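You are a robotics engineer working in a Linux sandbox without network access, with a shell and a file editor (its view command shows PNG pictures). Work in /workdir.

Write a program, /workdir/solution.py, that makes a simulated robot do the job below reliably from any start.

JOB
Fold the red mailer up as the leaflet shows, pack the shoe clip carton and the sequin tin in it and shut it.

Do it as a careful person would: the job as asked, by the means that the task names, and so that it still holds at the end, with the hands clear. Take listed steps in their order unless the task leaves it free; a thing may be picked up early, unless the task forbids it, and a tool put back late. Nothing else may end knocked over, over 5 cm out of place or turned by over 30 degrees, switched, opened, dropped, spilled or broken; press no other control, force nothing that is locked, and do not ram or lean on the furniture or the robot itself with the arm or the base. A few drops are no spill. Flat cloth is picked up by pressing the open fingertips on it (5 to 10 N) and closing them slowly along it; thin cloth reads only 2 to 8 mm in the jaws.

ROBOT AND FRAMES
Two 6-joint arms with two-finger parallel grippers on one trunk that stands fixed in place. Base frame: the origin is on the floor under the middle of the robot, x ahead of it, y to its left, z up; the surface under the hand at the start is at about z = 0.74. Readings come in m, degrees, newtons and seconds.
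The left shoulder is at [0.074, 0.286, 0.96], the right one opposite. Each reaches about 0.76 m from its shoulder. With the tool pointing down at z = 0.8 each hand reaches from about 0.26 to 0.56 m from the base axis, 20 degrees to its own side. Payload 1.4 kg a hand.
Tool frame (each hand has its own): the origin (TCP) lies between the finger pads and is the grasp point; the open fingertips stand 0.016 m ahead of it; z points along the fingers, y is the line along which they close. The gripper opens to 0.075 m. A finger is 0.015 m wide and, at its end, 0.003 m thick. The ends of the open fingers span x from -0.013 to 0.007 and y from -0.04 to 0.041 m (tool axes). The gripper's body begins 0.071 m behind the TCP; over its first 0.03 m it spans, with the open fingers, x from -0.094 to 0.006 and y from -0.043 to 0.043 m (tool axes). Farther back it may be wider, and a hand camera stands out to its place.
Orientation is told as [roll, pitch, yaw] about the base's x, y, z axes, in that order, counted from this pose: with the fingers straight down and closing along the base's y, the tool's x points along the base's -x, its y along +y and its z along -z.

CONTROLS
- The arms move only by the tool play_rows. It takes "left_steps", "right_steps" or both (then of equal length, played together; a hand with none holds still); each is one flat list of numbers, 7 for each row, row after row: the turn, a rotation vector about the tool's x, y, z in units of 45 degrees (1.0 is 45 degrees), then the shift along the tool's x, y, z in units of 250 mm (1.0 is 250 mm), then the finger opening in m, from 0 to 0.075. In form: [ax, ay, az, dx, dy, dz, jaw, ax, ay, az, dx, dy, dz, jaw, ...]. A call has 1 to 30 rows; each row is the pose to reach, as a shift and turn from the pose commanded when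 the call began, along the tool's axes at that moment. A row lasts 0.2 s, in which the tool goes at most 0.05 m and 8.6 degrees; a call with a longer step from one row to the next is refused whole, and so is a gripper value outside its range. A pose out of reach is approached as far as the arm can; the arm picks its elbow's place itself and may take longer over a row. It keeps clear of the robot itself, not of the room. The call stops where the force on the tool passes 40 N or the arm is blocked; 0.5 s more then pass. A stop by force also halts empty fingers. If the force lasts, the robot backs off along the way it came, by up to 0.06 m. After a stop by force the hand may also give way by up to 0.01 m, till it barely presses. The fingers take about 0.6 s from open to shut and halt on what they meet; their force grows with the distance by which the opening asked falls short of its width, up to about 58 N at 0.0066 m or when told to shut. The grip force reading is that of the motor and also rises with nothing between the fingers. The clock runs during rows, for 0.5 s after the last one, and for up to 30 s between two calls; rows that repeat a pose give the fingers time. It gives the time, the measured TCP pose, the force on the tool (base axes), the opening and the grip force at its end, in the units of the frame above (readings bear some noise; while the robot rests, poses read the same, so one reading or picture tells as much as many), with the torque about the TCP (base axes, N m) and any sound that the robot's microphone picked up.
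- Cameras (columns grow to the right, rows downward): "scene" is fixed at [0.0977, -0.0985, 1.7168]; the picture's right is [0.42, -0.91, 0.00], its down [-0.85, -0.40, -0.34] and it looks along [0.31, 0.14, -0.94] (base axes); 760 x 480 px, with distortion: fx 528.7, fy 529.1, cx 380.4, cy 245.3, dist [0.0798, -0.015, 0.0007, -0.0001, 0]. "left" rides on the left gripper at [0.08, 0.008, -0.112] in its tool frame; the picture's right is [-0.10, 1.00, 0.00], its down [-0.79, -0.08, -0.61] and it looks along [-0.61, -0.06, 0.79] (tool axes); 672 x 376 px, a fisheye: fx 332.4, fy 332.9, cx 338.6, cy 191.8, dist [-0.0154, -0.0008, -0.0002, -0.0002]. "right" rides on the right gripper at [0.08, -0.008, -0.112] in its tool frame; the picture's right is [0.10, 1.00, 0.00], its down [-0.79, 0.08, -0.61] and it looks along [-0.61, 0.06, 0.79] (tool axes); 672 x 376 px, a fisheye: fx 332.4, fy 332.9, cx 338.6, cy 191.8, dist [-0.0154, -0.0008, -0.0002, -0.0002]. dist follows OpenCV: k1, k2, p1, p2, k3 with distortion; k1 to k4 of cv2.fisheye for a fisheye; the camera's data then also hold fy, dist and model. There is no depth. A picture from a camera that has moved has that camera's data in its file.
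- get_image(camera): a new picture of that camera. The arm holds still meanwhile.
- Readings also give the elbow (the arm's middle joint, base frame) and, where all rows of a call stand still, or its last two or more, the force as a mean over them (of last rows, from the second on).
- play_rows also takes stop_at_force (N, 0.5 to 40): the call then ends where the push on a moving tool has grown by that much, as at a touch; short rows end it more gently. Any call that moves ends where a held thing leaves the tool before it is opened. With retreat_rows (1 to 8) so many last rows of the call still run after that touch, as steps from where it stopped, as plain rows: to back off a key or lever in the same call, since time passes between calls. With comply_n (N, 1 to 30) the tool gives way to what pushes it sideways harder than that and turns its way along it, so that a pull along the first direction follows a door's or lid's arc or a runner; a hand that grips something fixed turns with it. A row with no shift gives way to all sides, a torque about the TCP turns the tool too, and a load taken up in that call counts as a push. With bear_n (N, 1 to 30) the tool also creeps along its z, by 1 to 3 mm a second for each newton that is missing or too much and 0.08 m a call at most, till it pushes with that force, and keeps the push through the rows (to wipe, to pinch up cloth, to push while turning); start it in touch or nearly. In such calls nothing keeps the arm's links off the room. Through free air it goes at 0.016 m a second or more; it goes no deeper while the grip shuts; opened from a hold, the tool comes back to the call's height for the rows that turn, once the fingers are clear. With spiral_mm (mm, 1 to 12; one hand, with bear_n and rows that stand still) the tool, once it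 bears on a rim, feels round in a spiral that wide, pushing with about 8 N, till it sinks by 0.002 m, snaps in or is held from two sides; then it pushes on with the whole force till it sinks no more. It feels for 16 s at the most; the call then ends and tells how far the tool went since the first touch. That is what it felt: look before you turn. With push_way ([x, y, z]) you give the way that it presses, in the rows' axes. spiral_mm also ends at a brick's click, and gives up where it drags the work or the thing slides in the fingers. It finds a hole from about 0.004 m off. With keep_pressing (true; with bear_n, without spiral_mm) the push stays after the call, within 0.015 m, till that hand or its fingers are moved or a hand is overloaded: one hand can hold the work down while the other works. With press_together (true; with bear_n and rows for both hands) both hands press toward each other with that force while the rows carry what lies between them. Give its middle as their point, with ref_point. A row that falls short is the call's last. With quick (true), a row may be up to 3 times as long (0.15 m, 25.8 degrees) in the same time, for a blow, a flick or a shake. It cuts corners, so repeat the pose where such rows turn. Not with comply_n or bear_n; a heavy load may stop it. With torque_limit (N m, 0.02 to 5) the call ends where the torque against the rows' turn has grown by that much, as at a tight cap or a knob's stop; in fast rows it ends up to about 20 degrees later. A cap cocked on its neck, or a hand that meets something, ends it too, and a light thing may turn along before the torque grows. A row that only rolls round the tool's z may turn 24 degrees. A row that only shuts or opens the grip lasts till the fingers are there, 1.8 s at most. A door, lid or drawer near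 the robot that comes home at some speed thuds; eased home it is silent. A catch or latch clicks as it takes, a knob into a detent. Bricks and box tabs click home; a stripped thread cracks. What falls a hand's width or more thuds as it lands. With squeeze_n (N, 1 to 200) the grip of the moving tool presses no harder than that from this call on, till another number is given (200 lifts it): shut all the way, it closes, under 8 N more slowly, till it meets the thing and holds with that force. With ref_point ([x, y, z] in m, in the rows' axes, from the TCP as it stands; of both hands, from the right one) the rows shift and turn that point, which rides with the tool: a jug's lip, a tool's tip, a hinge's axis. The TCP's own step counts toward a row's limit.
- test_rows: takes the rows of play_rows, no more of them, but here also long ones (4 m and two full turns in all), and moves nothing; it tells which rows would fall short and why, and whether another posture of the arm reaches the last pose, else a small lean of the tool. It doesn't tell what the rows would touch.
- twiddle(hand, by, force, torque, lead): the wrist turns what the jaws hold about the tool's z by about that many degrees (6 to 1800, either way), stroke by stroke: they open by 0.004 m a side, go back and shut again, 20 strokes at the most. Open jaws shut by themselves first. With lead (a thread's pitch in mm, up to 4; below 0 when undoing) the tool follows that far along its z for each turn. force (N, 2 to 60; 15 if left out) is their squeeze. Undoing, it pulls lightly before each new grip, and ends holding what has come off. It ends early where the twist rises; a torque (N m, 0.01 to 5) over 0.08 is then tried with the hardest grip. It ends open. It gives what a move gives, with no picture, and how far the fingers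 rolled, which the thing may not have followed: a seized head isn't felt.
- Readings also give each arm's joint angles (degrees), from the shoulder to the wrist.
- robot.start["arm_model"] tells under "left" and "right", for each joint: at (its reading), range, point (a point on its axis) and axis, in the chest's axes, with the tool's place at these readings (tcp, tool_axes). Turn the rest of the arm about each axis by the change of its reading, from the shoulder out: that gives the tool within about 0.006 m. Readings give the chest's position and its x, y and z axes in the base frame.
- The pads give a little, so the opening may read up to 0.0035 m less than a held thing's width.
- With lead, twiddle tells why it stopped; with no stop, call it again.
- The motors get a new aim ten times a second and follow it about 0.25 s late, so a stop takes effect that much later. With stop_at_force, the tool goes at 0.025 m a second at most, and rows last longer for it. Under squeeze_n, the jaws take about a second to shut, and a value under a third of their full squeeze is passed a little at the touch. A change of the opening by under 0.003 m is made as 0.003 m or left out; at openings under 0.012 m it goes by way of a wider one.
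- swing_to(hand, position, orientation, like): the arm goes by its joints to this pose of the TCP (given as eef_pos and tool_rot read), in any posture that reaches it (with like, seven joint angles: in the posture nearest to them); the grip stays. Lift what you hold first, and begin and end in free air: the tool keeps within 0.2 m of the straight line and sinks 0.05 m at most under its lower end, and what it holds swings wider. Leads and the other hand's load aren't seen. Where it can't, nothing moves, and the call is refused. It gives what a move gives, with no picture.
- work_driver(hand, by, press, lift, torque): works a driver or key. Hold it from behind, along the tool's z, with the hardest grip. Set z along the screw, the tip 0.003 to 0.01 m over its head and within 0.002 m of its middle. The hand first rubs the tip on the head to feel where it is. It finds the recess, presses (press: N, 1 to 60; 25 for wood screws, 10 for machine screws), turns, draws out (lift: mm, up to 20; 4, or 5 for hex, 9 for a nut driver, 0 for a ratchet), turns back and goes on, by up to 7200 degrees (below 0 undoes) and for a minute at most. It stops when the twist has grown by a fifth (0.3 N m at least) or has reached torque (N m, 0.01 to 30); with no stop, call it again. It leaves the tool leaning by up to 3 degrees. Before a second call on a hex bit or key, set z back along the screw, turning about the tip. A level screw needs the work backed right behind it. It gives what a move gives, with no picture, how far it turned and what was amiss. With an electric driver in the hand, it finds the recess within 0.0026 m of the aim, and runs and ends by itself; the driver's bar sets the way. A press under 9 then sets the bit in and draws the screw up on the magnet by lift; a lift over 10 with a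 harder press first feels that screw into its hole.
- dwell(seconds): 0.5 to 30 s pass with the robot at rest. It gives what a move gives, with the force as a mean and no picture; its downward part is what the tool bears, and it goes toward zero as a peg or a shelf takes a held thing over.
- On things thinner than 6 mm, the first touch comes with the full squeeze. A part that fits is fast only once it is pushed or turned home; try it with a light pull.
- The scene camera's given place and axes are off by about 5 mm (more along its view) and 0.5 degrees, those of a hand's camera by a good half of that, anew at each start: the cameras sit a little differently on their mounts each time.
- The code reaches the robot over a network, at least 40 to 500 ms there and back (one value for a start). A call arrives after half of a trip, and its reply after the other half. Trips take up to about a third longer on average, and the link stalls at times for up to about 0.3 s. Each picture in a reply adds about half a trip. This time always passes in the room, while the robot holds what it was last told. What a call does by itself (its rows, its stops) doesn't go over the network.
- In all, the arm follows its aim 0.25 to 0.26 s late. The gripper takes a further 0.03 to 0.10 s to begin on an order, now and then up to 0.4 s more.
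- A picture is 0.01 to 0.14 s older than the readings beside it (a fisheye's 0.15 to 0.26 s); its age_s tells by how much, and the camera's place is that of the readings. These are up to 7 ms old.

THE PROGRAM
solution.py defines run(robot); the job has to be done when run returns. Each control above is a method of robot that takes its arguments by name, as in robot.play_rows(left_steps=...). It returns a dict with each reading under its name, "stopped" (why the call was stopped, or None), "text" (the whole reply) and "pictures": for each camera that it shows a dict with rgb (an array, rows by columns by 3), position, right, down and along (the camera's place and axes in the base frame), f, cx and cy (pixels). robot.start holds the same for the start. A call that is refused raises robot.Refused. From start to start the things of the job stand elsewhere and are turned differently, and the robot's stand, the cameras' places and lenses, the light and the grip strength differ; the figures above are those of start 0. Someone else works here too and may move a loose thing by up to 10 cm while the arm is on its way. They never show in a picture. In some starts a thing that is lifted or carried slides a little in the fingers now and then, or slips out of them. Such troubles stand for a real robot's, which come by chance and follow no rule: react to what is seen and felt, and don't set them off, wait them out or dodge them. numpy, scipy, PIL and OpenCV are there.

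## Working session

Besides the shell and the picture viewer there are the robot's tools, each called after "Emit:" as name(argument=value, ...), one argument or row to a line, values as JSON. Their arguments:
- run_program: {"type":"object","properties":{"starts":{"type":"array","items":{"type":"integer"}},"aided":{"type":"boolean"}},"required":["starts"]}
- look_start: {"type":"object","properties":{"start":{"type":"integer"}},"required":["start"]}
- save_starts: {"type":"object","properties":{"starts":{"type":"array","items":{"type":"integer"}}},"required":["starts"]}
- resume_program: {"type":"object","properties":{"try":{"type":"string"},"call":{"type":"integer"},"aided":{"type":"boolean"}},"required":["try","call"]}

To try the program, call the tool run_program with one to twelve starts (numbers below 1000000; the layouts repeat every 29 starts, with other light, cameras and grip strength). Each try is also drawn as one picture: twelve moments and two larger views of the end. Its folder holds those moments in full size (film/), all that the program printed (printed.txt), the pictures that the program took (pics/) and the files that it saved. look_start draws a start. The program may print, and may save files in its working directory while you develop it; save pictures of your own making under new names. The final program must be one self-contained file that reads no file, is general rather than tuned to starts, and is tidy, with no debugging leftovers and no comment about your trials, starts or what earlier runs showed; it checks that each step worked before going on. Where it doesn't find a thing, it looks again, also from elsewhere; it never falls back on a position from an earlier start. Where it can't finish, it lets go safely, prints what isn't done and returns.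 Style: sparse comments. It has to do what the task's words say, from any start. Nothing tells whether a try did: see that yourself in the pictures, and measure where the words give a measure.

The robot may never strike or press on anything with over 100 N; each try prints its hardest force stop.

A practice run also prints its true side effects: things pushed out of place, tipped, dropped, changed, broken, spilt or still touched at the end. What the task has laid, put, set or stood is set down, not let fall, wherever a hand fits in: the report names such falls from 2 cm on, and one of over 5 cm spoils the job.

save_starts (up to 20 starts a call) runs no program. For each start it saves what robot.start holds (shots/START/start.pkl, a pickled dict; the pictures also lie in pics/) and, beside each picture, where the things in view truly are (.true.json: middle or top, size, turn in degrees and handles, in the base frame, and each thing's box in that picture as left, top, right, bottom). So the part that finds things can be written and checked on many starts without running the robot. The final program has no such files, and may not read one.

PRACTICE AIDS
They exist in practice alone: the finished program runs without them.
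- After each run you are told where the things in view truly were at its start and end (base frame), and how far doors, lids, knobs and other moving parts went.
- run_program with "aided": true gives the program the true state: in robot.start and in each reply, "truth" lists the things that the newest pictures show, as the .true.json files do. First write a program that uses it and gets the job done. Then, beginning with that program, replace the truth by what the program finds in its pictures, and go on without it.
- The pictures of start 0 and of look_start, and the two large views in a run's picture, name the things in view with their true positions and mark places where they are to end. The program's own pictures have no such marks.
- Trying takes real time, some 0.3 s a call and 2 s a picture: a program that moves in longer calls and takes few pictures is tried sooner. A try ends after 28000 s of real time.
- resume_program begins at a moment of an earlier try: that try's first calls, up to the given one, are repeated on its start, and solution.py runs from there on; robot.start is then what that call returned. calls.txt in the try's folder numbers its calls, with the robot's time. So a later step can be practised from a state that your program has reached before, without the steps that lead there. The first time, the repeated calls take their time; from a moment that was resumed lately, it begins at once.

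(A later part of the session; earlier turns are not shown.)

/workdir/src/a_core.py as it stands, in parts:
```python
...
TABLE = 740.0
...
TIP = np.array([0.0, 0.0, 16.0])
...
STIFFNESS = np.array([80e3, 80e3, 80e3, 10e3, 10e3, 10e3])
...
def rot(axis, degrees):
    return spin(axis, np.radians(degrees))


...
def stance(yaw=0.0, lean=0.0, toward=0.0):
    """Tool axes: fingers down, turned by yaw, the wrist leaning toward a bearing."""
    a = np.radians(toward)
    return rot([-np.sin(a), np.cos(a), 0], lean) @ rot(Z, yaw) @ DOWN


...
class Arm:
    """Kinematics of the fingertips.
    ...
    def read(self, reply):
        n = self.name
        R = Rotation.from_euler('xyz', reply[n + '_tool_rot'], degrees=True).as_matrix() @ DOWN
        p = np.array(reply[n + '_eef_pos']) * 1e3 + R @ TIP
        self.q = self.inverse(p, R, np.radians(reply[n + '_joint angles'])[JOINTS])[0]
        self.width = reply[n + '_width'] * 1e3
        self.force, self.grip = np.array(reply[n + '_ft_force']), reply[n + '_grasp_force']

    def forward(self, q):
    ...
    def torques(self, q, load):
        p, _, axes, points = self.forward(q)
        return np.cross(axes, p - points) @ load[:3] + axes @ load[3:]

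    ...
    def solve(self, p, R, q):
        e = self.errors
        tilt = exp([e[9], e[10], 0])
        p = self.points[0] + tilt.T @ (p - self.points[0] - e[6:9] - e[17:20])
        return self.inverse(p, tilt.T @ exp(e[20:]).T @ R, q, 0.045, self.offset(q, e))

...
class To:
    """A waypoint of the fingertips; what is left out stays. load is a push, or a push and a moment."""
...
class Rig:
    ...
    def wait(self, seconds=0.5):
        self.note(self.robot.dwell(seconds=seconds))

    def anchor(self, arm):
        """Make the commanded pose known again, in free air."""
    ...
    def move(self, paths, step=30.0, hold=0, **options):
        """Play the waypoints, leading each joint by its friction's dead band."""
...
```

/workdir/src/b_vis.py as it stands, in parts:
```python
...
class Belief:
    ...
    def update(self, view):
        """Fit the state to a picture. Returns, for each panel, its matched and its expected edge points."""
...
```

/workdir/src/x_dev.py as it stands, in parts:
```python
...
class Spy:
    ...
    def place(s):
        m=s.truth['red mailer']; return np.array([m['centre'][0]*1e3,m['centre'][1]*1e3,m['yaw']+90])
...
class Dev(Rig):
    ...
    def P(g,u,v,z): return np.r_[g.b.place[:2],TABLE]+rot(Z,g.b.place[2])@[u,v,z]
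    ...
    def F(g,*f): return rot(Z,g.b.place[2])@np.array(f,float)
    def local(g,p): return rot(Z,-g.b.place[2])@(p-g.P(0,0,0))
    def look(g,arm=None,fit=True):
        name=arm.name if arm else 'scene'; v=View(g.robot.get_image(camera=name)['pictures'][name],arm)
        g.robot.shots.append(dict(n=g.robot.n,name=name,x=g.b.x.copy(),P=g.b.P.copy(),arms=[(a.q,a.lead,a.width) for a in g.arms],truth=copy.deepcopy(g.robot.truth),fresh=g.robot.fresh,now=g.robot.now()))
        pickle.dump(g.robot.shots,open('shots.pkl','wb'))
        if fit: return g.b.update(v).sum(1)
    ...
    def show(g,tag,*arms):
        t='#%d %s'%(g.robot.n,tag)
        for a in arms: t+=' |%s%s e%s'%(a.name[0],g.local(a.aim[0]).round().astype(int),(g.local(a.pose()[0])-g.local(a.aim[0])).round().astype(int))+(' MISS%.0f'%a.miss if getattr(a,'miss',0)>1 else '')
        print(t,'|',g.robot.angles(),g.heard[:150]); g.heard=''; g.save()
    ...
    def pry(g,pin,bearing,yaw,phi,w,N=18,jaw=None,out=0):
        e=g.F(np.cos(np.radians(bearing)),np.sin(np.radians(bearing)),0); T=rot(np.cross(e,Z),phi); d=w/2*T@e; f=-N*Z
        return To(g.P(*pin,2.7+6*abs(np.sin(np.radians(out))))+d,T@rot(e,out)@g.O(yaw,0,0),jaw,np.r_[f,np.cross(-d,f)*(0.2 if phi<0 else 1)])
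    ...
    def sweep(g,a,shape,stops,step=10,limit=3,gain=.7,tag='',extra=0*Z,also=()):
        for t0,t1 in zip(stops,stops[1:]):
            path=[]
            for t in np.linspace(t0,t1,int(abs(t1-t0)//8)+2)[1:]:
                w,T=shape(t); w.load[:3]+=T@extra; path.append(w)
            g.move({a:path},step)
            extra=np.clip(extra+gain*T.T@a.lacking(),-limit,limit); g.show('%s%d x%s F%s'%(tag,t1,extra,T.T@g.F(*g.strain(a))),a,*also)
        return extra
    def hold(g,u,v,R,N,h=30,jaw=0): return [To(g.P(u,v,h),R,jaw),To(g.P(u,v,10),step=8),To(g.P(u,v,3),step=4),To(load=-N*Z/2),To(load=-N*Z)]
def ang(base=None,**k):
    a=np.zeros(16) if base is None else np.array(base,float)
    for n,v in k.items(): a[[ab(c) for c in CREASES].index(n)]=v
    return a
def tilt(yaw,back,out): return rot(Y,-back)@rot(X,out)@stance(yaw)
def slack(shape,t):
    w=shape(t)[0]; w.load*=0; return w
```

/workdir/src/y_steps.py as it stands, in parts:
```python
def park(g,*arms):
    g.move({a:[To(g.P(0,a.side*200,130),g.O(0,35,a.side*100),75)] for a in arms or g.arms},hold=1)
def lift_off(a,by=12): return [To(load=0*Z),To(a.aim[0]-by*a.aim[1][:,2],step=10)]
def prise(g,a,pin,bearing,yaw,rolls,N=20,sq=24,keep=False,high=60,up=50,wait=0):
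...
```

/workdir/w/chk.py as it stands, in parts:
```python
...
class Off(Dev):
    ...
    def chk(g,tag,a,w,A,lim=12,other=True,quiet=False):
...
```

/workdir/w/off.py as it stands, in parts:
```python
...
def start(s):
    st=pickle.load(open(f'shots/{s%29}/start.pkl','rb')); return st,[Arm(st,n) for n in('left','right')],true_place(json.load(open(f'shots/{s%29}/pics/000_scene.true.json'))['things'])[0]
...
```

```bash
cd /workdir; cat w/chk.py w/off.py w/des.py w/mont.py; cat w/e30.py; cat w/d7.py; cat w/d8.py
```

```text
exec(open('w/des.py').read())
exec(open('src/x_dev.py').read().split('def run(')[0])
class Off(Dev):
    def __init__(g,place=(400,0,0)):
        g.arms=g.L,g.R=L,R
        g.b=type('B',(),{})(); g.b.place=np.array(place,float); g.q={L:Q0,R:Q0}; g.c={}
    def chk(g,tag,a,w,A,lim=12,other=True,quiet=False):
        q,m=a.inverse(w.p,w.R,g.q[a],.02)
        if m>1: q,m=a.inverse(w.p,w.R,Q0,.02)
        g.q[a]=q; jaw=w.jaw or 0
        q2=q+(a.torques(q,w.load)/STIFFNESS if w.load is not None else 0)
        mar=np.degrees(np.minimum(np.minimum(q,q2)-a.limits[:,0],a.limits[:,1]-np.maximum(q,q2)))
        qs=[a.inverse(w.p-a.side*Y*10,rot(X,a.side*4.5)@w.R,q,-.05)[0]]; g.c[a]=caps(a,qs[0],jaw); c=cloud(w.p,w.R,jaw,a.side)
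        far=c[(w.p-c)@w.R[:,2]>22]
        o=g.L if a is g.R else g.R
        gp=gap(g.c[a],g.c[o]) if other and o in g.c else (999,'')
        nr={ab(k) if k not in('lid','base','table') else k:v for k,v in near(far,g.b.place,A,lim).items()}
        if not quiet: print('%-10s %s J%d:%.0f%s body %.0f defl %.0f'%(tag,a.name[0],mar.argmin()+1,mar.min(),' MISS%.0f'%m if m>1 else '',body(a,q),np.degrees(np.abs(q2-q)).max()),'gap %.0f %s'%gp if gp[0]<60 else '',nr)
        return dict(m=m,mar=mar.min(),body=body(a,q),gap=gp[0],near=nr,q=q,defl=np.degrees(np.abs(q2-q)).max())
import json,glob,pickle,os,sys,time
for f in('src/a_core.py','src/b_vis.py','w/place.py'): exec(open(f).read().split("if __name__")[0])
np.set_printoptions(precision=1,suppress=True,linewidth=200)
def start(s):
    st=pickle.load(open(f'shots/{s%29}/start.pkl','rb')); return st,[Arm(st,n) for n in('left','right')],true_place(json.load(open(f'shots/{s%29}/pics/000_scene.true.json'))['things'])[0]
def picture(f):
    d=json.load(open(f[:-3]+'json')); d['rgb']=cv2.imread(f)[...,::-1]; return d
def draw(v,k=1.5):
    im=cv2.resize(v.rgb[...,::-1],None,fx=k,fy=k); m=cv2.resize(v.covered,None,fx=k,fy=k)>0; im[m,0]=im[m,0]//2+60
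    if hasattr(v,'fit'):
        for p,g,c in zip(*v.fit): cv2.circle(im,tuple(((p+.5)*k-.5).round().astype(int)),1,((0,255,0) if c else (255,255,0)) if g else ((255,0,0) if c else (80,80,80)),-1)
    return im
exec(open('w/off.py').read())
st,(L,R),_=start(27)
def frames(a,q):
    p,Rt,ax,pt=a.forward(q); s=a.side; fw=s*ax[4]
    F=[(p,Rt*[1,s,1]),(pt[5],np.c_[fw,np.cross(-Rt[:,2],fw)*s,-Rt[:,2]]),(pt[3],np.c_[fw,ax[3]*s,np.cross(fw,ax[3])])]
    d=pt[3]-pt[2]; d/=np.linalg.norm(d); F.append((pt[2],np.c_[d,ax[3]*s,np.cross(d,ax[3])]))
    return F
C0=[('fing',0,1,[4,1,-3],[0,12,-70],4),('slope',0,1,[-2,1,-4],[-68,10,-62],4),('rackA',0,2,[-4,34,-86],[-84,34,-86],10),('rackB',0,0,[-3,-33,-86],[-3,33,-86],10),('rackC',0,0,[-84,-33,-86],[-84,33,-86],10),
('motor',0,0,[-44,0,-115],[-44,0,-170],29),('cam',0,0,[82,2,-137],[82,10,-137],16),('stalk',0,0,[0,0,-132],[70,6,-132],9),
('l5',1,0,[1,5,35],[42,6,31],34),('l4',2,0,[79,-2,-85],[78,0,-55],26),('l4b',2,0,[5,-11,-5],[-20,22,20],38),('l4c',2,0,[0,0,0],[63,10,-15],18),('fore',3,0,[17,-30,45],[230,10,15],30)]
def caps(a,q,jaw):
    F=frames(a,q); o=[]
    for n,f,k,p0,p1,r in C0:
        for s in((1,-1) if k else (1,)):
            o.append((n,*[F[f][0]+F[f][1]@(np.multiply(p,[1,s,1])+Y*jaw/2*s*(k==1)) for p in(p0,p1)],r))
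    return [x[0] for x in o],*[np.array([x[i] for x in o]) for i in(1,2,3)]
def seg(a,b,c,d):
    u,v,w=b-a,d-c,a-c; A_=(u*u).sum(-1)+1e-6;B_=(u*v).sum(-1);C_=(v*v).sum(-1)+1e-6;D_=(u*w).sum(-1);E_=(v*w).sum(-1)
    s=np.clip((B_*E_-C_*D_)/(A_*C_-B_*B_+1e-3),0,1); t=np.clip((B_*s+E_)/C_,0,1); s=np.clip((B_*t-D_)/A_,0,1)
    return np.linalg.norm(w+s[...,None]*u-t[...,None]*v,axis=-1)
def gap(c1,c2):
    n,a,b,r=c1; m,c,d,s=c2; D=seg(a[:,None],b[:,None],c[None],d[None])-r[:,None]-s; k=D.argmin()
    return D.min(),n[k//len(m)]+'/'+m[k%len(m)]
Q0=np.radians([30,40,90,40,80,0])
def ik(a,place,uvz,s,q=Q0):
    B=rot(Z,place[2]); Rt=B@(stance(*s) if len(np.shape(s))==1 else s); p=np.r_[place[:2],TABLE]+B@np.array(uvz,float)
    q,m=a.inverse(p,Rt,q,.02)
    return q,(np.degrees(np.minimum(q-a.limits[:,0],a.limits[:,1]-q).min()) if m<1 else -m),p,Rt
def cloud(p,Rt,jaw,side):
    o=[]
    for k,h in enumerate(hand_hulls(p,Rt,jaw,side)):
        if k==2: hs=[h[:8],h[8:]]
        elif k>2: hs=[h[:8],h[4:]]
        else: hs=[h]
        for h in hs:
            f=np.linspace(0,1,7)[:,None,None,None]; i,j=np.triu_indices(len(h),1)
            o.append((h[i]*f[:,0]+h[j]*(1-f[:,0])).reshape(-1,3))
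    return np.concatenate(o)
def angles(**k):
    a=np.zeros(16)
    for n,v in k.items():
        for i,c in enumerate(CREASES):
            w=c.split(); ab=''.join(x[0] for x in w)
            if n in(c,ab) and (len(w)>1 or n==c) or (len(w)>1 and n==w[-1]): a[i]=v
    return a
def touch(pts,place,ang):
    out={}
    for n,(Rp,t) in unfold(place,ang).items():
        P=PANELS[n]; l=(pts-t)@Rp; e=np.maximum((l@P.normals.T-(P.outline*P.normals).sum(1)).max(1),0)
        out[n]=(np.hypot(e,np.maximum(np.abs(l[:,2])-CARD/2,0))).min()
    out['table']=pts[:,2].min()-TABLE
    return out
def near(pts,place,ang,lim=15): return {k:round(float(v)) for k,v in touch(pts,place,ang).items() if v<lim}
def body(a,q):
    nm,A,B,r=caps(a,q,0); pts=np.r_[A[:-1],B]; rr=np.r_[r[:-1],r]
    return (pts[:,0]-rr-np.where(np.abs(pts[:,1])<140,188,174)).min()
def aimed(d,n):
    z=np.array(d,float)/np.linalg.norm(d); y=n-(n@z)*z; y/=np.linalg.norm(y); return np.c_[np.cross(y,z),y,z]
def nmax(a,q): return np.radians(18)/np.abs(a.torques(q,np.r_[0,0,-1.,0,0,0])/STIFFNESS).max()
import sys,cv2,glob,numpy as np
# mont.py run idx...  : crops of film frames
run=glob.glob('runs/%s_*'%sys.argv[1])[0]; fs=sorted(glob.glob(run+'/film/*'))
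ims=[cv2.imread(fs[int(i)]) for i in sys.argv[2:]]; print([f.split('/')[-1] for f in fs],ims[0].shape)
h=min(i.shape[0] for i in ims); ims=[cv2.resize(i,(i.shape[1]*h//i.shape[0],h)) for i in ims]
if len(ims)%2 and len(ims)>1: ims.append(ims[0]*0)
im=np.vstack([np.hstack(ims[i:i+2]) for i in range(0,len(ims),2)]); cv2.imwrite('w/m0.png',im)
def run(robot):
    g=Dev(robot); L,R=g.arms; a=L; park(g,R); off=g.b.place-g.robot.place()
    for pin,bear,out,sq,rolls in(((-36.5,42),180,28,24,(7,)),((-36.5,42),180,28,18,(7,)),((36.5,95),0,0,24,(7,14,21)),((-36.5,40),180,0,24,(7,14,21,28))):
        g.b.place[:]=g.robot.place()+off
        roll=lambda phi,w,**k:g.pry(pin,bear,-90,phi,w,N=20,out=out,**k); w=roll(-2,75)
        g.move({a:[To(w.p+40*Z,w.R,75),To(w.p+8*Z,step=10),To(w.p,step=4),w]},hold=1)
        g.move({a:[roll(-2,71,jaw=0)]},hold=5,squeeze_n=sq); s='%s o%d sq%d: w%.1f g%.1f'%(pin,out,sq,a.width,a.grip)
        for f in rolls:
            g.move({a:[roll(f,a.width)]},6); s+=' > w%.1f g%.1f a%.1f tw%.1f'%(a.width,a.grip,g.robot.now()[0 if bear else 1],log(a.pose()[1]@a.aim[1].T)[2])
        print(s,g.robot.place())
        g.move({a:[To(jaw=75),To(load=0*Z),To(a.aim[0]+40*Z,step=10)]},squeeze_n=200); print(g.robot.angles())
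exec(open('w/chk.py').read())
g=Off((390,0,15)); P,O=g.P,g.O; B=rot(Z,15)
Rt=B@tilt(92,27,42)
def pusher(t,v):
    e=P(-51.5,v,1.35)+B@rot(Y,t)@[-58.5 if t<90 else -47,0,-1.35]
    r=g.chk('',R,To(e+13*(t<90)*Rt[:,2]-25*Rt[:,1],Rt,50,[6,0,2]),ang(fr=t),quiet=True); return g.c[R],r
for vp in(-55,):
  C=[pusher(t,vp) for t in(12,60,100,143)]; print([(round(r['body']),round(r['mar'])) for c,r in C]); out=[]
  for u in(8,14):
   for v in(0,15,30):
    for yaw in(-110,-90,-70,-50,-30):
     for back in(-16,-8,0):
      for o in(35,48):
        H=B@tilt(yaw,back,-o); w=To(P(u,v,3),H,0,-20*Z); c=cloud(w.p,H,0,1); c=c[(w.p-c)@H[:,2]>15]
        cl=min(min(x for k,x in touch(c,g.b.place,ang(fr=t)).items() if k not in('base','table')) for t in(143,120))
        if cl<7: continue
        r=g.chk('',L,w,ang(),quiet=True,other=False); gp=min(gap(g.c[L],k[0])[0] for k in C)
        if r['mar']>12 and r['defl']<17: out.append((round(min(cl,gp-8)),u,v,yaw,back,o,round(cl),round(gp),round(r['mar']),round(r['defl'])))
  for u in(8,14):
    for v in(0,15,30): print(*sorted([o for o in out if o[1:3]==(u,v)],reverse=True)[:2])
exec(open('w/des.py').read())
for n in(50,51,54,57):
    s=pickle.load(open(f'runs/034_start9/state_{n}.pkl','rb')); A=[Arm.__new__(Arm) for _ in 'lr']
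    for a,d in zip(A,s['arms']): a.__dict__.update(d)
    print(n,gap(*[caps(a,a.q,a.width) for a in A]),gap(*[caps(a,a.q,75) for a in A]),[(a.forward(a.q)[0]-a.pose()[0]) for a in A],[log(a.forward(a.q)[1]@a.pose()[1].T) for a in A])
print(A[0].errors,A[1].errors)
d=pickle.load(open('w/coll.pkl','rb')); print(type(d),len(d), type(d[0]) if isinstance(d,list) else list(d)[:5])
```

View /workdir/start0/pics/000_scene.png

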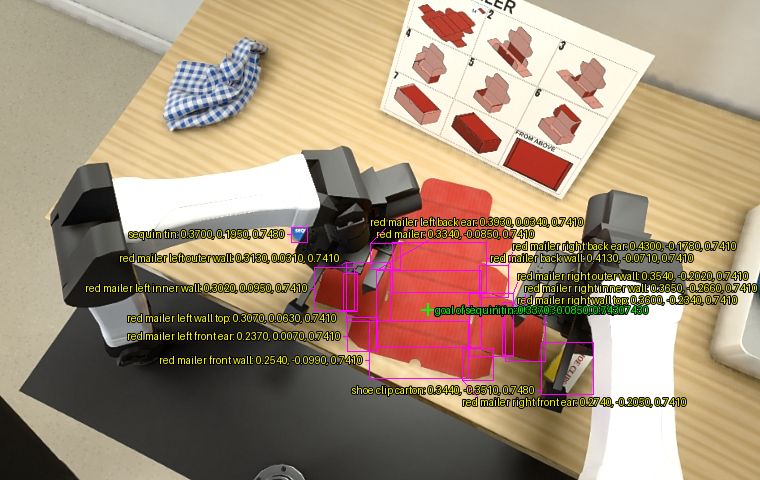

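```bash
cd /workdir; cat >> src/y_steps.py <<'EOF'
def sync(g):
    if not hasattr(g,'off'): g.off=np.array([2.,-8.8,-.1])
    g.b.place[:]=g.robot.place()+g.off
def drag(g,goal):
    goal=np.array(goal,float)
    def at(place,a,z): return To(np.r_[place[:2],TABLE]+rot(Z,place[2])@[0,a.side*118,z],rot(Z,place[2]/2)@stance(0,15,a.side*90),0)
    p0=g.b.place.copy()
    g.move({a:[at(p0,a,40),To(at(p0,a,8).p,step=10),To(at(p0,a,3).p,step=4),To(load=-6*Z)] for a in g.arms},hold=1)
    aim=p0.copy()
    for i in range(3):
        sync(g); d=goal-g.b.place
        if np.abs(d).max()<2: break
        n=int(abs(d[2])//8)+1; ps=[aim+d*(k+1)/n for k in range(n)]; aim=ps[-1]
        g.move({a:[at(p,a,3) for p in ps] for a in g.arms},10,hold=1); g.show('drag',*g.arms)
    g.move({a:lift_off(a,40) for a in g.arms}); sync(g); g.show('dragged')
def front_wall(g,rest):
    L,R=g.arms; P,O=g.P,g.O; B=rot(Z,g.b.place[2]); Rt=B@tilt(92,27,42)
    def front(t):
        T=B@rot(Y,t); r=np.interp(t,[70,100],[58.5,47]); over=np.interp(t,[70,100],[13,0]); v=-55
        M=np.interp(t,[rest,36,70],[0,380,270]); k=np.interp(t,[20,60,100,150],[35,10,0,-20])
        return To(P(-51.5,v,1.35)+T@[-r,0,-1.35]+over*Rt[:,2]-25*Rt[:,1],Rt,50,M/r*T@[np.tan(np.radians(k)),0,1]),T
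    w=slack(front,rest); w.p[2]=max(w.p[2],TABLE+12); H=B@tilt(-30,-16,-38)
    print('tip',g.local(w.p+25*Rt[:,1]))
    g.move({R:[To(P(-90,-150,110),Rt,50),To(w.p+g.F(-14,0,60)),To(w.p+g.F(-14,0,0),step=10)],L:[To(P(0,80,100),H,0),To(P(12,15,50))]}); 
    g.move({L:g.hold(12,15,H,20)},hold=1); sync(g); g.show('ready',R,L)
    g.move({R:[w]},8); g.show('under',R)
    g.sweep(R,front,[rest,25,38,55,78,102,125,142,150],limit=2,also=[L]); g.wait(4); g.look(None,0); g.show('w')
    g.move({R:[slack(front,t) for t in(140,120,100,75)]},12); g.show('rest',R)
    g.move({R:[To(R.aim[0]-60*Rt[:,2])],L:lift_off(L)+[To(L.aim[0]+g.F(0,50,90))]}); park(g); g.look(None,0); g.show('front done')
EOF
cat > w/e31.py <<'EOF'
def run(robot):
    g=Dev(robot); L,R=g.arms; print(g.b.place-g.robot.place()); sync(g)
    drag(g,(390,0,15)); park(g,R); sync(g)
    prise(g,L,(-36.5,40),180,-90,[7,14,21,28],wait=4); park(g,L); sync(g); g.show('prised')
    front_wall(g,11)
EOF
./mk w/e31.py 026 21
cat > w/d9.py <<'EOF'
exec(open('w/chk.py').read())
g=Off((390,0,15)); P,O=g.P,g.O; B=rot(Z,15)
for f in(-2,14,28): g.chk('pr%d'%f,L,g.pry((-36.5,40),180,-90,f,60,N=20,jaw=60),ang())
g.chk('hold',L,To(P(12,15,3),B@tilt(-30,-16,-38),0,-20*Z),ang(fr=140))
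Rt=B@tilt(92,27,42); rest=11
def front(t):
        T=B@rot(Y,t); r=np.interp(t,[70,100],[58.5,47]); over=np.interp(t,[70,100],[13,0]); v=-55
        M=np.interp(t,[rest,36,70],[0,380,270]); k=np.interp(t,[20,60,100,150],[35,10,0,-20])
        return To(P(-51.5,v,1.35)+T@[-r,0,-1.35]+over*Rt[:,2]-25*Rt[:,1],Rt,50,M/r*T@[np.tan(np.radians(k)),0,1]),T
for t in(11,25,40,60,80,100,120,143): w=front(t)[0]; g.chk('t%d'%t,R,w,ang(fr=t)); print(g.local(w.p+25*Rt[:,1]),g.local(w.p-25*Rt[:,1]))
EOF
python w/d9.py
```

```text
pr-2       l J4:48 body 83 defl 5  {}
pr14       l J4:34 body 108 defl 6  {}
pr28       l J4:18 body 126 defl 10  {}
hold       l J5:50 body 120 defl 14  {}
t11        r J3:22 body 8 defl 0  {'fr': 4}
[-104.8  -46.3    2.6] [-60.8 -45.   26.3]
t25        r J3:24 body 12 defl 6  {'fr': 5}
[-100.7  -46.3   16.2] [-56.7 -45.   40. ]
t40        r J3:26 body 19 defl 9  {'fr': 6}
[-92.8 -46.3  29.3] [-48.8 -45.   53. ]
t60        r J3:30 body 34 defl 7  {'fr': 6}
[-77.5 -46.3  42.7] [-33.5 -45.   66.5]
t80        r J3:35 body 51 defl 6 gap 59 slope/rackA {'fr': 6, 'rfe': 12}
[-59.4 -49.2  49.2] [-15.4 -47.9  72.9]
t100       r J6:38 body 66 defl 6 gap 57 slope/rackA {'fr': 9}
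[-44.7 -55.   47.9] [ -0.7 -53.7  71.6]
t120       r J6:37 body 81 defl 5 gap 51 slope/rackA {}
[-29.2 -55.   42.7] [ 14.8 -53.7  66.5]
t143       r J6:37 body 95 defl 3 gap 45 slope/rackA {}
[-14.8 -55.   30.7] [ 29.2 -53.7  54.4]
```

Emit:
resume_program(
  try="runs/026_start9",
  call=21,
  aided=true,
)

```text
start 9: the program ran to its end; ended at 110 s after 32 calls; force stops 2, the hardest at 43 N; side effects: none; picture: runs/043_start9/film.png
truly, at the start (base frame, m): red mailer middle [0.381, 0.036, 0.741], turned -85.0 degrees; shoe clip carton middle [0.395, -0.337, 0.748], turned -159.0 degrees; red mailer inside top [0.385, 0.037, 0.743], turned -85.0 degrees; sequin tin middle [0.462, 0.338, 0.748], turned -87.0 degrees; red mailer right front ear middle [0.311, -0.078, 0.741], turned to -0.0 degrees (shut 90.0, open 0.0); red mailer right outer wall middle [0.391, -0.081, 0.741], turned to -0.0 degrees (shut 90.0, open 0.0); red mailer right wall top middle [0.394, -0.114, 0.741], turned to -0.0 degrees (shut 90.0, open 0.0); red mailer front wall middle [0.301, 0.029, 0.741], turned to 0.0 degrees (shut 90.0, open 0.0); red mailer right inner wall middle [0.397, -0.146, 0.741], turned to -0.0 degrees (shut 90.0, open 0.0); red mailer right back ear middle [0.47, -0.064, 0.741], turned to 0.0 degrees (shut 90.0, open 0.0); red mailer left front ear middle [0.293, 0.137, 0.741], turned to -0.0 degrees (shut 90.0, open 0.0); red mailer left outer wall middle [0.371, 0.154, 0.741], turned to -0.0 degrees (shut 90.0, open 0.0); red mailer left wall top middle [0.368, 0.187, 0.741], turned to -0.0 degrees (shut 90.0, open 0.0); red mailer left inner wall middle [0.365, 0.219, 0.741], turned to -0.0 degrees (shut 90.0, open 0.0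); red mailer back wall middle [0.462, 0.043, 0.741], turned to -0.0 degrees (shut 90.0, open 0.0); red mailer left back ear middle [0.451, 0.15, 0.741], turned to 0.0 degrees (shut 90.0, open 0.0)
truly, at the end (base frame, m): red mailer middle [0.462, 0.063, 0.742], turned -50.0 degrees; shoe clip carton middle [0.395, -0.337, 0.748], turned -159.0 degrees; red mailer inside top [0.465, 0.066, 0.743], turned -50.0 degrees; sequin tin middle [0.462, 0.338, 0.748], turned -87.0 degrees; red mailer left inner wall middle [0.345, 0.203, 0.742], turned to -0.1 degrees (shut 90.0, open 0.0); red mailer right front ear middle [0.471, -0.07, 0.75], turned to 0.0 degrees (shut 90.0, open 0.0); red mailer left wall top middle [0.365, 0.179, 0.742], turned to 0.2 degrees (shut 90.0, open 0.0); red mailer left back ear middle [0.454, 0.196, 0.742], turned to 0.4 degrees (shut 90.0, open 0.0); red mailer left outer wall middle [0.387, 0.153, 0.742], turned to 0.1 degrees (shut 90.0, open 0.0); red mailer left lid wing middle [0.522, 0.242, 0.742], turned to 0.4 degrees (shut 90.0, open 0.0); red mailer left front ear middle [0.333, 0.095, 0.75], turned to 0.3 degrees (shut 90.0, open 0.0); red mailer right wall top middle [0.559, -0.053, 0.742], turned to 0.2 degrees (shut 90.0, open 0.0); red mailer right inner wall middle [0.58, -0.077, 0.742], turned to -0.0 degrees (shut 90.0, open 0.0); red mailer right outer wall middle [0.538, -0.027, 0.742], turned to 0.0 degrees (shut 90.0, open 0.0); red mailer front wall middle [0.401, 0.012, 0.75], turned to 16.5 degrees (shut 90.0, open 0.0); red mailer back wall middle [0.525, 0.115, 0.741], turned to 0.0 degrees (shut 90.0, open 0.0)
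truly, parts that move: red mailer right front ear turns from 90 (shut) to 0 (open) degrees: -0 at the start, -0 to -0 on the way, 0 at the end; red mailer right outer wall turns from 90 (shut) to 0 (open) degrees: -0 at the start, -0 to 0.8 on the way, 0 at the end; red mailer right wall top turns from 90 (shut) to 0 (open) degrees: -0 at the start, -0 to 0.2 on the way, 0.2 at the end; red mailer front wall turns from 90 (shut) to 0 (open) degrees: 0 at the start, 0 to 36.6 on the way, 16.5 at the end; red mailer right inner wall turns from 90 (shut) to 0 (open) degrees: -0 at the start, -0 to -0 on the way, -0 at the end; red mailer right back ear turns from 90 (shut) to 0 (open) degrees: 0 at the start, 0 to 0.1 on the way, 0.1 at the end; red mailer left front ear turns from 90 (shut) to 0 (open) degrees: -0 at the start, -0 to 0.3 on the way, 0.3 at the end; red mailer left outer wall turns from 90 (shut) to 0 (open) degrees: -0 at the start, -0 to 1.1 on the way, 0.1 at the end
7   3] e[17 10 -1] |r[  43 -132    3] e[-26   4   1] |  box(388 12 10) 
#25 drag |l[-46  93   3] e[19  9 -1] |r[  40 -127    3] e[-27   4   1] |  box(389 10 13) 
#26 dragged |  box(389 9 14) 
#34 prise w61.1 55.2/24 55.2/23 55.2/23 52.4/24 |l[-69  40  16] e[-8  3 -1] | fr=32 box(390 10 14) 
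#36 prised | fr=11 ba~-2 box(400 30 11) stops so far: 1, the hardest at 40 N stopped in row 2 (left hand): the force on the tool passed its limit at 40 N (the readings are from after the sto
tip [-104.8  -46.3    2.6]
#38 ready |r[-97 -46  14] e[-4 -6  0] |l[12 15  3] e[ 8  3 -6] | fr=11 box(400 30 11) stops so far: 1, the hardest at 40 Nstops so far: 1, the hardest at 40 N
#39 under |r[-101  -50   15] e[ 0 -1 -1] | fr=11 box(400 30 11) stops so far: 2, the hardest at 43 N stopped in row 4 (right hand): the force on the tool passed its limit at 43 N (the readings are from after the st
#40 25 x[ 2.   1.8 -2. ] F[-0.3 -0.8  4.1] |r[-79 -46  28] e[7 1 8] |l[12 15  3] e[11 -2  2] | fr=25 ba=2 box(406 30 13) z2 t2 stops so far: 2, the hardest at 43 N
#41 38 x[ 2.  2. -2.] F[-1.7 -1.2  4.5] |r[-72 -46  40] e[13  3 12] |l[12 15  3] e[14 -2  4] | fr=32 ba=5 box(410 30 15) z5 t5 stops so far: 2, the hardest at 43 N
#42 55 x[ 1.   1.3 -2. ] F[-8.2 -3.5  3.4] |r[-60 -46  52] e[2 2 1] |l[12 15  3] e[14 -3  5] | fr=32 ba=6 box(411 29 15) z6 t6 stops so far: 2, the hardest at 43 N
#43 78 x[-1.7  0.4 -2. ] F[-7.2 -2.   1.3] |r[-39 -48  61] e[ -9  -3 -10] |l[12 15  3] e[18 -5  5] | fr=31 ba=6 box(418 28 19) z6 t6 stops so far: 2, the hardest at 43 N
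#44 102 x[-1.6  1.6 -1.6] F[-5.3 -0.   0.8] |r[-21 -54  59] e[-3 -8 -5] |l[12 15  3] e[22 -6  6] | fr=37 ba=5 box(432 31 26) z5 t5 stops so far: 2, the hardest at 43 N
#45 125 x[-2.  2. -2.] F[-4.9  0.5 -1.8] |r[ -4 -54  52] e[ 1 -8 -5] |l[12 15  3] e[22 -5  5] | fr=35 ba=3 box(448 43 32) z3 t3 stops so far: 2, the hardest at 43 N
#46 142 x[-1.4  2.  -2. ] F[-3.1  0.4 -3.4] |r[  7 -54  43] e[10 -6  2] |l[12 15  3] e[22 -4  5] | fr=33 ba=2 box(459 56 38) z2 t2 stops so far: 2, the hardest at 43 N
#47 150 x[-0.5  2.  -2. ] F[-1.7 -0.4 -4.3] |r[ 11 -54  38] e[11 -4  4] |l[12 15  3] e[21 -3  4] | fr=30 ba=2 box(463 62 40) z2 t2 stops so far: 2, the hardest at 43 N
#49 w | fr=30 ba=2 box(463 63 40) z2 t2 stops so far: 2, the hardest at 43 N
#50 rest |r[-42 -47  60] e[-1  0 -1] | fr=16 box(462 63 40) stops so far: 2, the hardest at 43 N
#53 front done | fr=16 box(462 63 40) stops so far: 2, the hardest at 43 Nstops so far: 2, the hardest at 43 N
```

```bash
cd /workdir; cut -c1-330 runs/043_start9/printed.txt | head -12; tail -32 runs/043_start9/calls.txt | cut -c1-200 | head -24
```

```text
[ 2.  -8.8 -0.1]
#23 drag |l[-25 102   3] e[17 11 -1] |r[  24 -129    3] e[-21   7   1] |  box(388 20 4) 
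#24 drag |l[-46  87   3] e[17 10 -1] |r[  43 -132    3] e[-26   4   1] |  box(388 12 10) 
#25 drag |l[-46  93   3] e[19  9 -1] |r[  40 -127    3] e[-27   4   1] |  box(389 10 13) 
#26 dragged |  box(389 9 14) 
#34 prise w61.1 55.2/24 55.2/23 55.2/23 52.4/24 |l[-69  40  16] e[-8  3 -1] | fr=32 box(390 10 14) 
#36 prised | fr=11 ba~-2 box(400 30 11) stops so far: 1, the hardest at 40 N stopped in row 2 (left hand): the force on the tool passed its limit at 40 N (the readings are from after the sto
tip [-104.8  -46.3    2.6]
#38 ready |r[-97 -46  14] e[-4 -6  0] |l[12 15  3] e[ 8  3 -6] | fr=11 box(400 30 11) stops so far: 1, the hardest at 40 Nstops so far: 1, the hardest at 40 N
#39 under |r[-101  -50   15] e[ 0 -1 -1] | fr=11 box(400 30 11) stops so far: 2, the hardest at 43 N stopped in row 4 (right hand): the force on the tool passed its limit at 43 N (the readings are from after the st
#40 25 x[ 2.   1.8 -2. ] F[-0.3 -0.8  4.1] |r[-79 -46  28] e[7 1 8] |l[12 15  3] e[11 -2  2] | fr=25 ba=2 box(406 30 13) z2 t2 stops so far: 2, the hardest at 43 N
#41 38 x[ 2.  2. -2.] F[-1.7 -1.2  4.5] |r[-72 -46  40] e[13  3 12] |l[12 15  3] e[14 -2  4] | fr=32 ba=5 box(410 30 15) z5 t5 stops so far: 2, the hardest at 43 N
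22 38.3 s play_rows
23 40.3 s play_rows
24 42.2 s play_rows
25 43.8 s play_rows
26 45.6 s play_rows
27 47.5 s play_rows
28 53.5 s play_rows
29 55.6 s play_rows
30 57.0 s play_rows
31 58.5 s play_rows
32 60.0 s play_rows
33 62.0 s play_rows
34 66.8 s dwell
35 68.1 s play_rows
36 72.1 s play_rows
37 78.4 s play_rows
38 81.3 s play_rows
39 82.9 s play_rows
40 84.7 s play_rows
41 86.0 s play_rows
42 87.4 s play_rows
43 88.9 s play_rows
44 90.5 s play_rows
45 91.9 s play_rows
```

View /workdir/runs/043_start9/film.png

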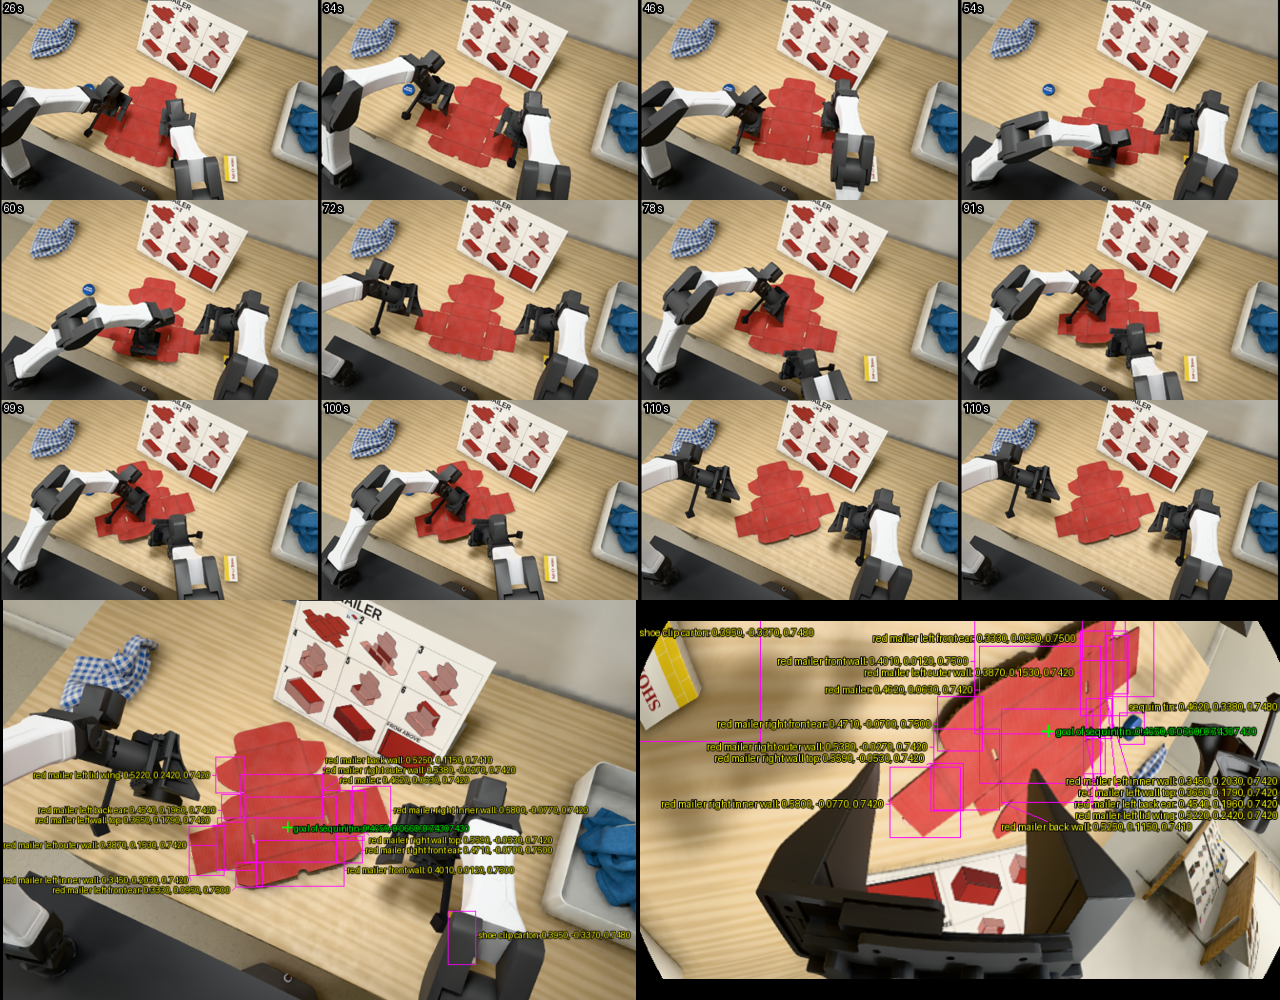

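```bash
cd /workdir; ls runs/043_start9 | head -20 | tr '\n' ' '; cat > w/e32.py <<'EOF'
def run(robot):
    g=Dev(robot); L,R=g.arms; sync(g); print(robot.start['text'])
    p=R.aim[0].copy()
    for i in range(1,5):
        g.move({R:[To(p+g.F(3.5*i,0,0))]},8); print(i,R.force,L.force,np.degrees(R.sent-R.q),np.degrees(R.q),g.heard); g.heard=''
EOF
./mk w/e32.py 043 38
```

```text
calls.txt film film.png pics printed.txt shots.pkl solution.py state_23.pkl state_24.pkl state_25.pkl state_26.pkl state_34.pkl state_36.pkl state_38.pkl state_39.pkl state_40.pkl state_41.pkl state_42.pkl state_43.pkl state_44.pkl 
```

Emit:
resume_program(
  try="runs/043_start9",
  call=38,
  aided=true,
)

```text
start 9: the program ran to its end; ended at 89 s after 4 calls; force stops 5, the hardest at 44 N; side effects: mailer is still touched; picture: runs/044_start9/film.png
truly, at the start (base frame, m): red mailer middle [0.381, 0.036, 0.741], turned -85.0 degrees; shoe clip carton middle [0.395, -0.337, 0.748], turned -159.0 degrees; red mailer inside top [0.385, 0.037, 0.743], turned -85.0 degrees; sequin tin middle [0.462, 0.338, 0.748], turned -87.0 degrees; red mailer right front ear middle [0.311, -0.078, 0.741], turned to -0.0 degrees (shut 90.0, open 0.0); red mailer right outer wall middle [0.391, -0.081, 0.741], turned to -0.0 degrees (shut 90.0, open 0.0); red mailer right wall top middle [0.394, -0.114, 0.741], turned to -0.0 degrees (shut 90.0, open 0.0); red mailer front wall middle [0.301, 0.029, 0.741], turned to 0.0 degrees (shut 90.0, open 0.0); red mailer right inner wall middle [0.397, -0.146, 0.741], turned to -0.0 degrees (shut 90.0, open 0.0); red mailer right back ear middle [0.47, -0.064, 0.741], turned to 0.0 degrees (shut 90.0, open 0.0); red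 mailer left front ear middle [0.293, 0.137, 0.741], turned to -0.0 degrees (shut 90.0, open 0.0); red mailer left outer wall middle [0.371, 0.154, 0.741], turned to -0.0 degrees (shut 90.0, open 0.0); red mailer left wall top middle [0.368, 0.187, 0.741], turned to -0.0 degrees (shut 90.0, open 0.0); red mailer left inner wall middle [0.365, 0.219, 0.741], turned to -0.0 degrees (shut 90.0, open 0.0); red mailer back wall middle [0.462, 0.043, 0.741], turned to -0.0 degrees (shut 90.0, open 0.0); red mailer left back ear middle [0.451, 0.15, 0.741], turned to 0.0 degrees (shut 90.0, open 0.0)
truly, at the end (base frame, m): red mailer middle [0.399, 0.03, 0.741], turned -79.0 degrees; shoe clip carton middle [0.395, -0.337, 0.748], turned -159.0 degrees; red mailer inside top [0.403, 0.03, 0.743], turned -79.0 degrees; sequin tin middle [0.462, 0.338, 0.748], turned -87.0 degrees; red mailer right front ear middle [0.341, -0.091, 0.747], turned to 0.0 degrees (shut 90.0, open 0.0); red mailer back wall middle [0.479, 0.044, 0.741], turned to -0.0 degrees (shut 90.0, open 0.0); red mailer front wall middle [0.321, 0.015, 0.747], turned to 11.0 degrees (shut 90.0, open 0.0); red mailer left outer wall middle [0.378, 0.146, 0.742], turned to 0.7 degrees (shut 90.0, open 0.0); red mailer left back ear middle [0.458, 0.15, 0.742], turned to 0.1 degrees (shut 90.0, open 0.0); red mailer right outer wall middle [0.421, -0.086, 0.742], turned to 0.6 degrees (shut 90.0, open 0.0); red mailer left wall top middle [0.372, 0.178, 0.742], turned to 0.2 degrees (shut 90.0, open 0.0); red mailer left front ear middle [0.302, 0.121, 0.747], turned to 0.3 degrees (shut 90.0, open 0.0); red mailer right wall top middle [0.427, -0.119, 0.742], turned to 0.2 degrees (shut 90.0, open 0.0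); red mailer lid middle [0.557, 0.059, 0.742], turned to 0.0 degrees (shut 90.0, open 0.0); red mailer right back ear middle [0.497, -0.062, 0.742], turned to 0.0 degrees (shut 90.0, open 0.0); red mailer left lid wing middle [0.539, 0.156, 0.742], turned to 0.0 degrees (shut 90.0, open 0.0)
truly, parts that move: red mailer right front ear turns from 90 (shut) to 0 (open) degrees: -0 at the start, -0 to -0 on the way, 0 at the end; red mailer right outer wall turns from 90 (shut) to 0 (open) degrees: -0 at the start, -0 to 0.8 on the way, 0.6 at the end; red mailer right wall top turns from 90 (shut) to 0 (open) degrees: -0 at the start, -0 to 0.2 on the way, 0.2 at the end; red mailer front wall turns from 90 (shut) to 0 (open) degrees: 0 at the start, 0 to 31.6 on the way, 11 at the end; red mailer right inner wall turns from 90 (shut) to 0 (open) degrees: -0 at the start, -0 to -0 on the way, -0 at the end; red mailer right back ear turns from 90 (shut) to 0 (open) degrees: 0 at the start, 0 to 0 on the way, 0 at the end; red mailer left front ear turns from 90 (shut) to 0 (open) degrees: -0 at the start, -0 to 0.3 on the way, 0.3 at the end; red mailer left outer wall turns from 90 (shut) to 0 (open) degrees: -0 at the start, -0 to 1.1 on the way, 0.7 at the end
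clock: 81.3
left_eef_pos: [0.4141, 0.0551, 0.7516]
left_tool_rot: [-40.2, -8.7, -11.0]
left_ft_force: [-0.6, -0.7, 22.8]
left_ft_torque: [0.01, 0.23, -0.06]
left_width: 0.0
left_grasp_force: 36.3
left_joint angles: [19.9, 49.9, 0.0, 97.8, 16.5, 51.7, 11.2]
left_elbow: [0.2689, 0.2241, 1.13]
right_eef_pos: [0.3159, -0.0563, 0.7535]
right_tool_rot: [-30.1, -35.6, 121.4]
right_ft_force: [-10.6, -18.0, 32.5]
right_ft_torque: [-0.32, 0.57, 0.43]
right_width: 0.0496
right_grasp_force: 0.0
right_joint angles: [37.2, 27.3, 0.0, 148.8, -34.2, 63.2, -64.9]
right_elbow: [0.1718, -0.2152, 1.1949]
left joints allow a turn about the tool's z of: [130.0, -110.0]
chest position: [-0.0007, -0.0005, 0.9602]
chest axes: [[1.0, 0.0, 0.0008], [0.0, 1.0, 0.0004], [-0.0008, -0.0004, 1.0]]
stops so far: 1, the hardest at 40 N
1 [-0.6 -0.6 -0.1] [-1.8  1.3  3.6] [0. 0. 0. 0. 0. 0.] [ 36.9  27.5 148.9 -34.6  62.4 -65.1] stops so far: 2, the hardest at 44 N stopped in row 2 (right hand): the force on the tool passed its limit at 44 N (the readings are from after the stop); the commanded pose is now the measured one
2 [-0.6 -1.3  1.8] [-0.4 -0.1  0.2] [0. 0. 0. 0. 0. 0.] [ 36.3  27.5 148.  -33.2  61.3 -65.1] stops so far: 3, the hardest at 44 N stopped in row 3 (right hand): the force on the tool passed its limit at 40 N (the readings are from after the stop); the commanded pose is now the measured one
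3 [-1.1 -2.2  1.7] [-0.3  0.5  0.8] [0. 0. 0. 0. 0. 0.] [ 35.6  27.9 146.4 -30.8  59.8 -65.1] stops so far: 4, the hardest at 44 N stopped in row 4 (right hand): the force on the tool passed its limit at 40 N (the readings are from after the stop); the commanded pose is now the measured one
4 [-0.9 -0.5  0. ] [-0.2  0.   0.2] [0. 0. 0. 0. 0. 0.] [ 34.5  28.4 144.1 -27.7  58.1 -65.5] stops so far: 5, the hardest at 44 N stopped in row 3 (right hand): the force on the tool passed its limit at 40 N (the readings are from after the stop); the commanded pose is now the measured one
```

```bash
cd /workdir; cat >> w/chk.py <<'EOF'
import itertools
SG=np.array(list(itertools.product((-1,1),repeat=6)))
SL=np.radians([0.4,1.5,1.0,0.8,0.8,0.7])
def reading(a,q,load=None,sl=SL):
    J=np.array([a.torques(q,e) for e in np.eye(6)]).T
    F=np.linalg.solve(J,(SG*sl*STIFFNESS).T).T[:,:3]+(0 if load is None else load[:3])
    return np.linalg.norm(F,axis=1).max()
EOF
sed -i "s/body %.0f defl %.0f'%(tag/body %.0f F%.0f defl %.0f'%(tag/; s/body(a,q),np.degrees(np.abs(q2-q)).max()),'gap/body(a,q),reading(a,q,w.load),np.degrees(np.abs(q2-q)).max()),'gap/; s/return dict(m=m,/return dict(F=reading(a,q,w.load),m=m,/" w/chk.py
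cat > w/d10.py <<'EOF'
exec(open('w/chk.py').read())
s=pickle.load(open('runs/043_start9/state_38.pkl','rb')); A=[Arm.__new__(Arm) for _ in 'lr']
for a,d in zip(A,s['arms']): a.__dict__.update(d)
for a in A:
    J=np.array([a.torques(a.q,e) for e in np.eye(6)]).T
    print(np.degrees(a.slack),np.degrees(a.sent-a.q),a.lead,np.linalg.solve(J,(a.sent-a.q)*STIFFNESS),reading(a,a.q),reading(a,a.q,None,a.slack))
EOF
python w/d10.py; python w/d9.py | grep -v '^\['
```

```text
[0.4 1.2 0.7 0.8 1.  0.8] [ 0.1  6.3  3.7  1.9 11.3 -2. ] [-1.  1.  1. -1. -1.  1.] [  -5.     0.3  -22.  -852.5 -826.4 1028.5] 15.624357737139617 12.281356621862894
[0.4 1.4 0.8 0.8 0.8 0.7] [ 1.2  2.  -0.8  0.1  1.3 -0.5] [ 1.  1.  1. -1.  1.  1.] [   3.1   10.9  -14.6 -367.8 -460.1 -350.4] 14.929994587437989 13.418635409186901
pr-2       l J4:48 body 83 F28 defl 5  {}
pr14       l J4:34 body 108 F29 defl 6  {}
pr28       l J4:18 body 126 F32 defl 10  {}
hold       l J5:50 body 120 F29 defl 14  {}
t11        r J3:22 body 8 F16 defl 0  {'fr': 4}
t25        r J3:24 body 12 F17 defl 6  {'fr': 5}
t40        r J3:26 body 19 F19 defl 9  {'fr': 6}
t60        r J3:30 body 34 F18 defl 7  {'fr': 6}
t80        r J3:35 body 51 F18 defl 6 gap 59 slope/rackA {'fr': 6, 'rfe': 12}
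t100       r J6:38 body 66 F19 defl 6 gap 57 slope/rackA {'fr': 9}
t120       r J6:37 body 81 F19 defl 5 gap 51 slope/rackA {}
t143       r J6:37 body 95 F20 defl 3 gap 45 slope/rackA {}
```

```bash
cd /workdir; cat >> w/d10.py <<'EOF'
np.set_printoptions(precision=2)
for a,F,T in((A[0],[-.6,-.7,22.8],[.01,.23,-.06]),(A[1],[-10.6,-18,32.5],[-.32,.57,.43])):
    p,Rt=a.forward(a.q)[:2]; F=np.array(F); M=np.array(T)*1e3+np.cross(-Rt@TIP,F)
    print(-a.torques(a.q,np.r_[F,M])/1e3,(a.sent-a.q)*STIFFNESS/1e3)
    J=np.array([a.torques(a.q,e) for e in np.eye(6)]).T; print(J); print(np.linalg.inv(J)[:3]*1e3)
EOF
python w/d10.py | tail -n +3
```

```text
[-0.45  8.75  4.09  0.01  2.61 -0.77] [ 0.13  8.8   5.18  0.33  1.97 -0.35]
[[-255.59 -353.74    0.      0.      0.     -1.  ]
 [-207.46   75.22 -399.66    0.34    0.94    0.  ]
 [-367.3   133.18 -197.68    0.34    0.94    0.  ]
 [-202.57   73.45  -16.3     0.34    0.94    0.  ]
 [  77.67  118.33 -115.2     0.9    -0.33    0.27]
 [ -10.65  -32.18   28.08    0.01    0.66    0.75]]
[[-0.8   2.66 -5.69  3.64 -0.22 -0.99]
 [-2.22 -0.69  1.28  1.1  -0.61 -2.72]
 [-0.   -2.65  0.08  2.57 -0.   -0.  ]]
[ 1.59  6.11 -2.35 -0.19  0.49 -0.03] [ 1.68  2.85 -1.05  0.01  0.23 -0.09]
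[[-254.66  258.25    0.      0.      0.      1.  ]
 [-173.46 -131.8  -339.69   -0.61    0.8     0.  ]
 [-360.24 -273.72 -218.68   -0.61    0.8     0.  ]
 [-168.86 -128.31 -142.26   -0.61    0.8    -0.  ]
 [ 132.09 -126.53  -36.59   -0.63   -0.48   -0.62]
 [ -39.11   -8.87  -17.92    0.17    0.69   -0.7 ]]
[[-2.3   1.17 -3.56  3.31 -1.42 -2.03]
 [ 3.03  1.15 -2.25 -0.1   1.86  2.67]
 [-0.   -5.11  0.12  4.99 -0.   -0.  ]]
```

```bash
cd /workdir; cat > w/e32.py <<'EOF'
def run(robot):
    g=Dev(robot); L,R=g.arms; sync(g); np.set_printoptions(precision=2)
    p=R.aim[0].copy()
    def pr(t):
        a=R; p,Rt=a.forward(a.q)[:2]; r=g.robot.dwell(seconds=.5); F=a.force; M=np.array(r['right_ft_torque'])*1e3+np.cross(-Rt@TIP,F)
        print(t,F,'tau',-a.torques(a.q,np.r_[F,M])/1e3,'mod',(a.sent-a.q)*STIFFNESS/1e3,np.degrees(a.q).round(),'stopped in' in g.heard); g.heard=''
    g.move({R:[To(p+40*Z)]},8); pr('up')
    g.anchor(R); pr('anch')
    for d in(60*Z,60*Z+15*X,60*Z+30*X,60*Z+60*X,60*Z+100*X,30*Z+100*X,30*Z+30*X,30*Z,15*Z,15*Z+10*X,15*Z+20*X):
        g.move({R:[To(p+d)]},8,hold=1); pr(d)
EOF
./mk w/e32.py 043 38
```

```text
(no output)
```

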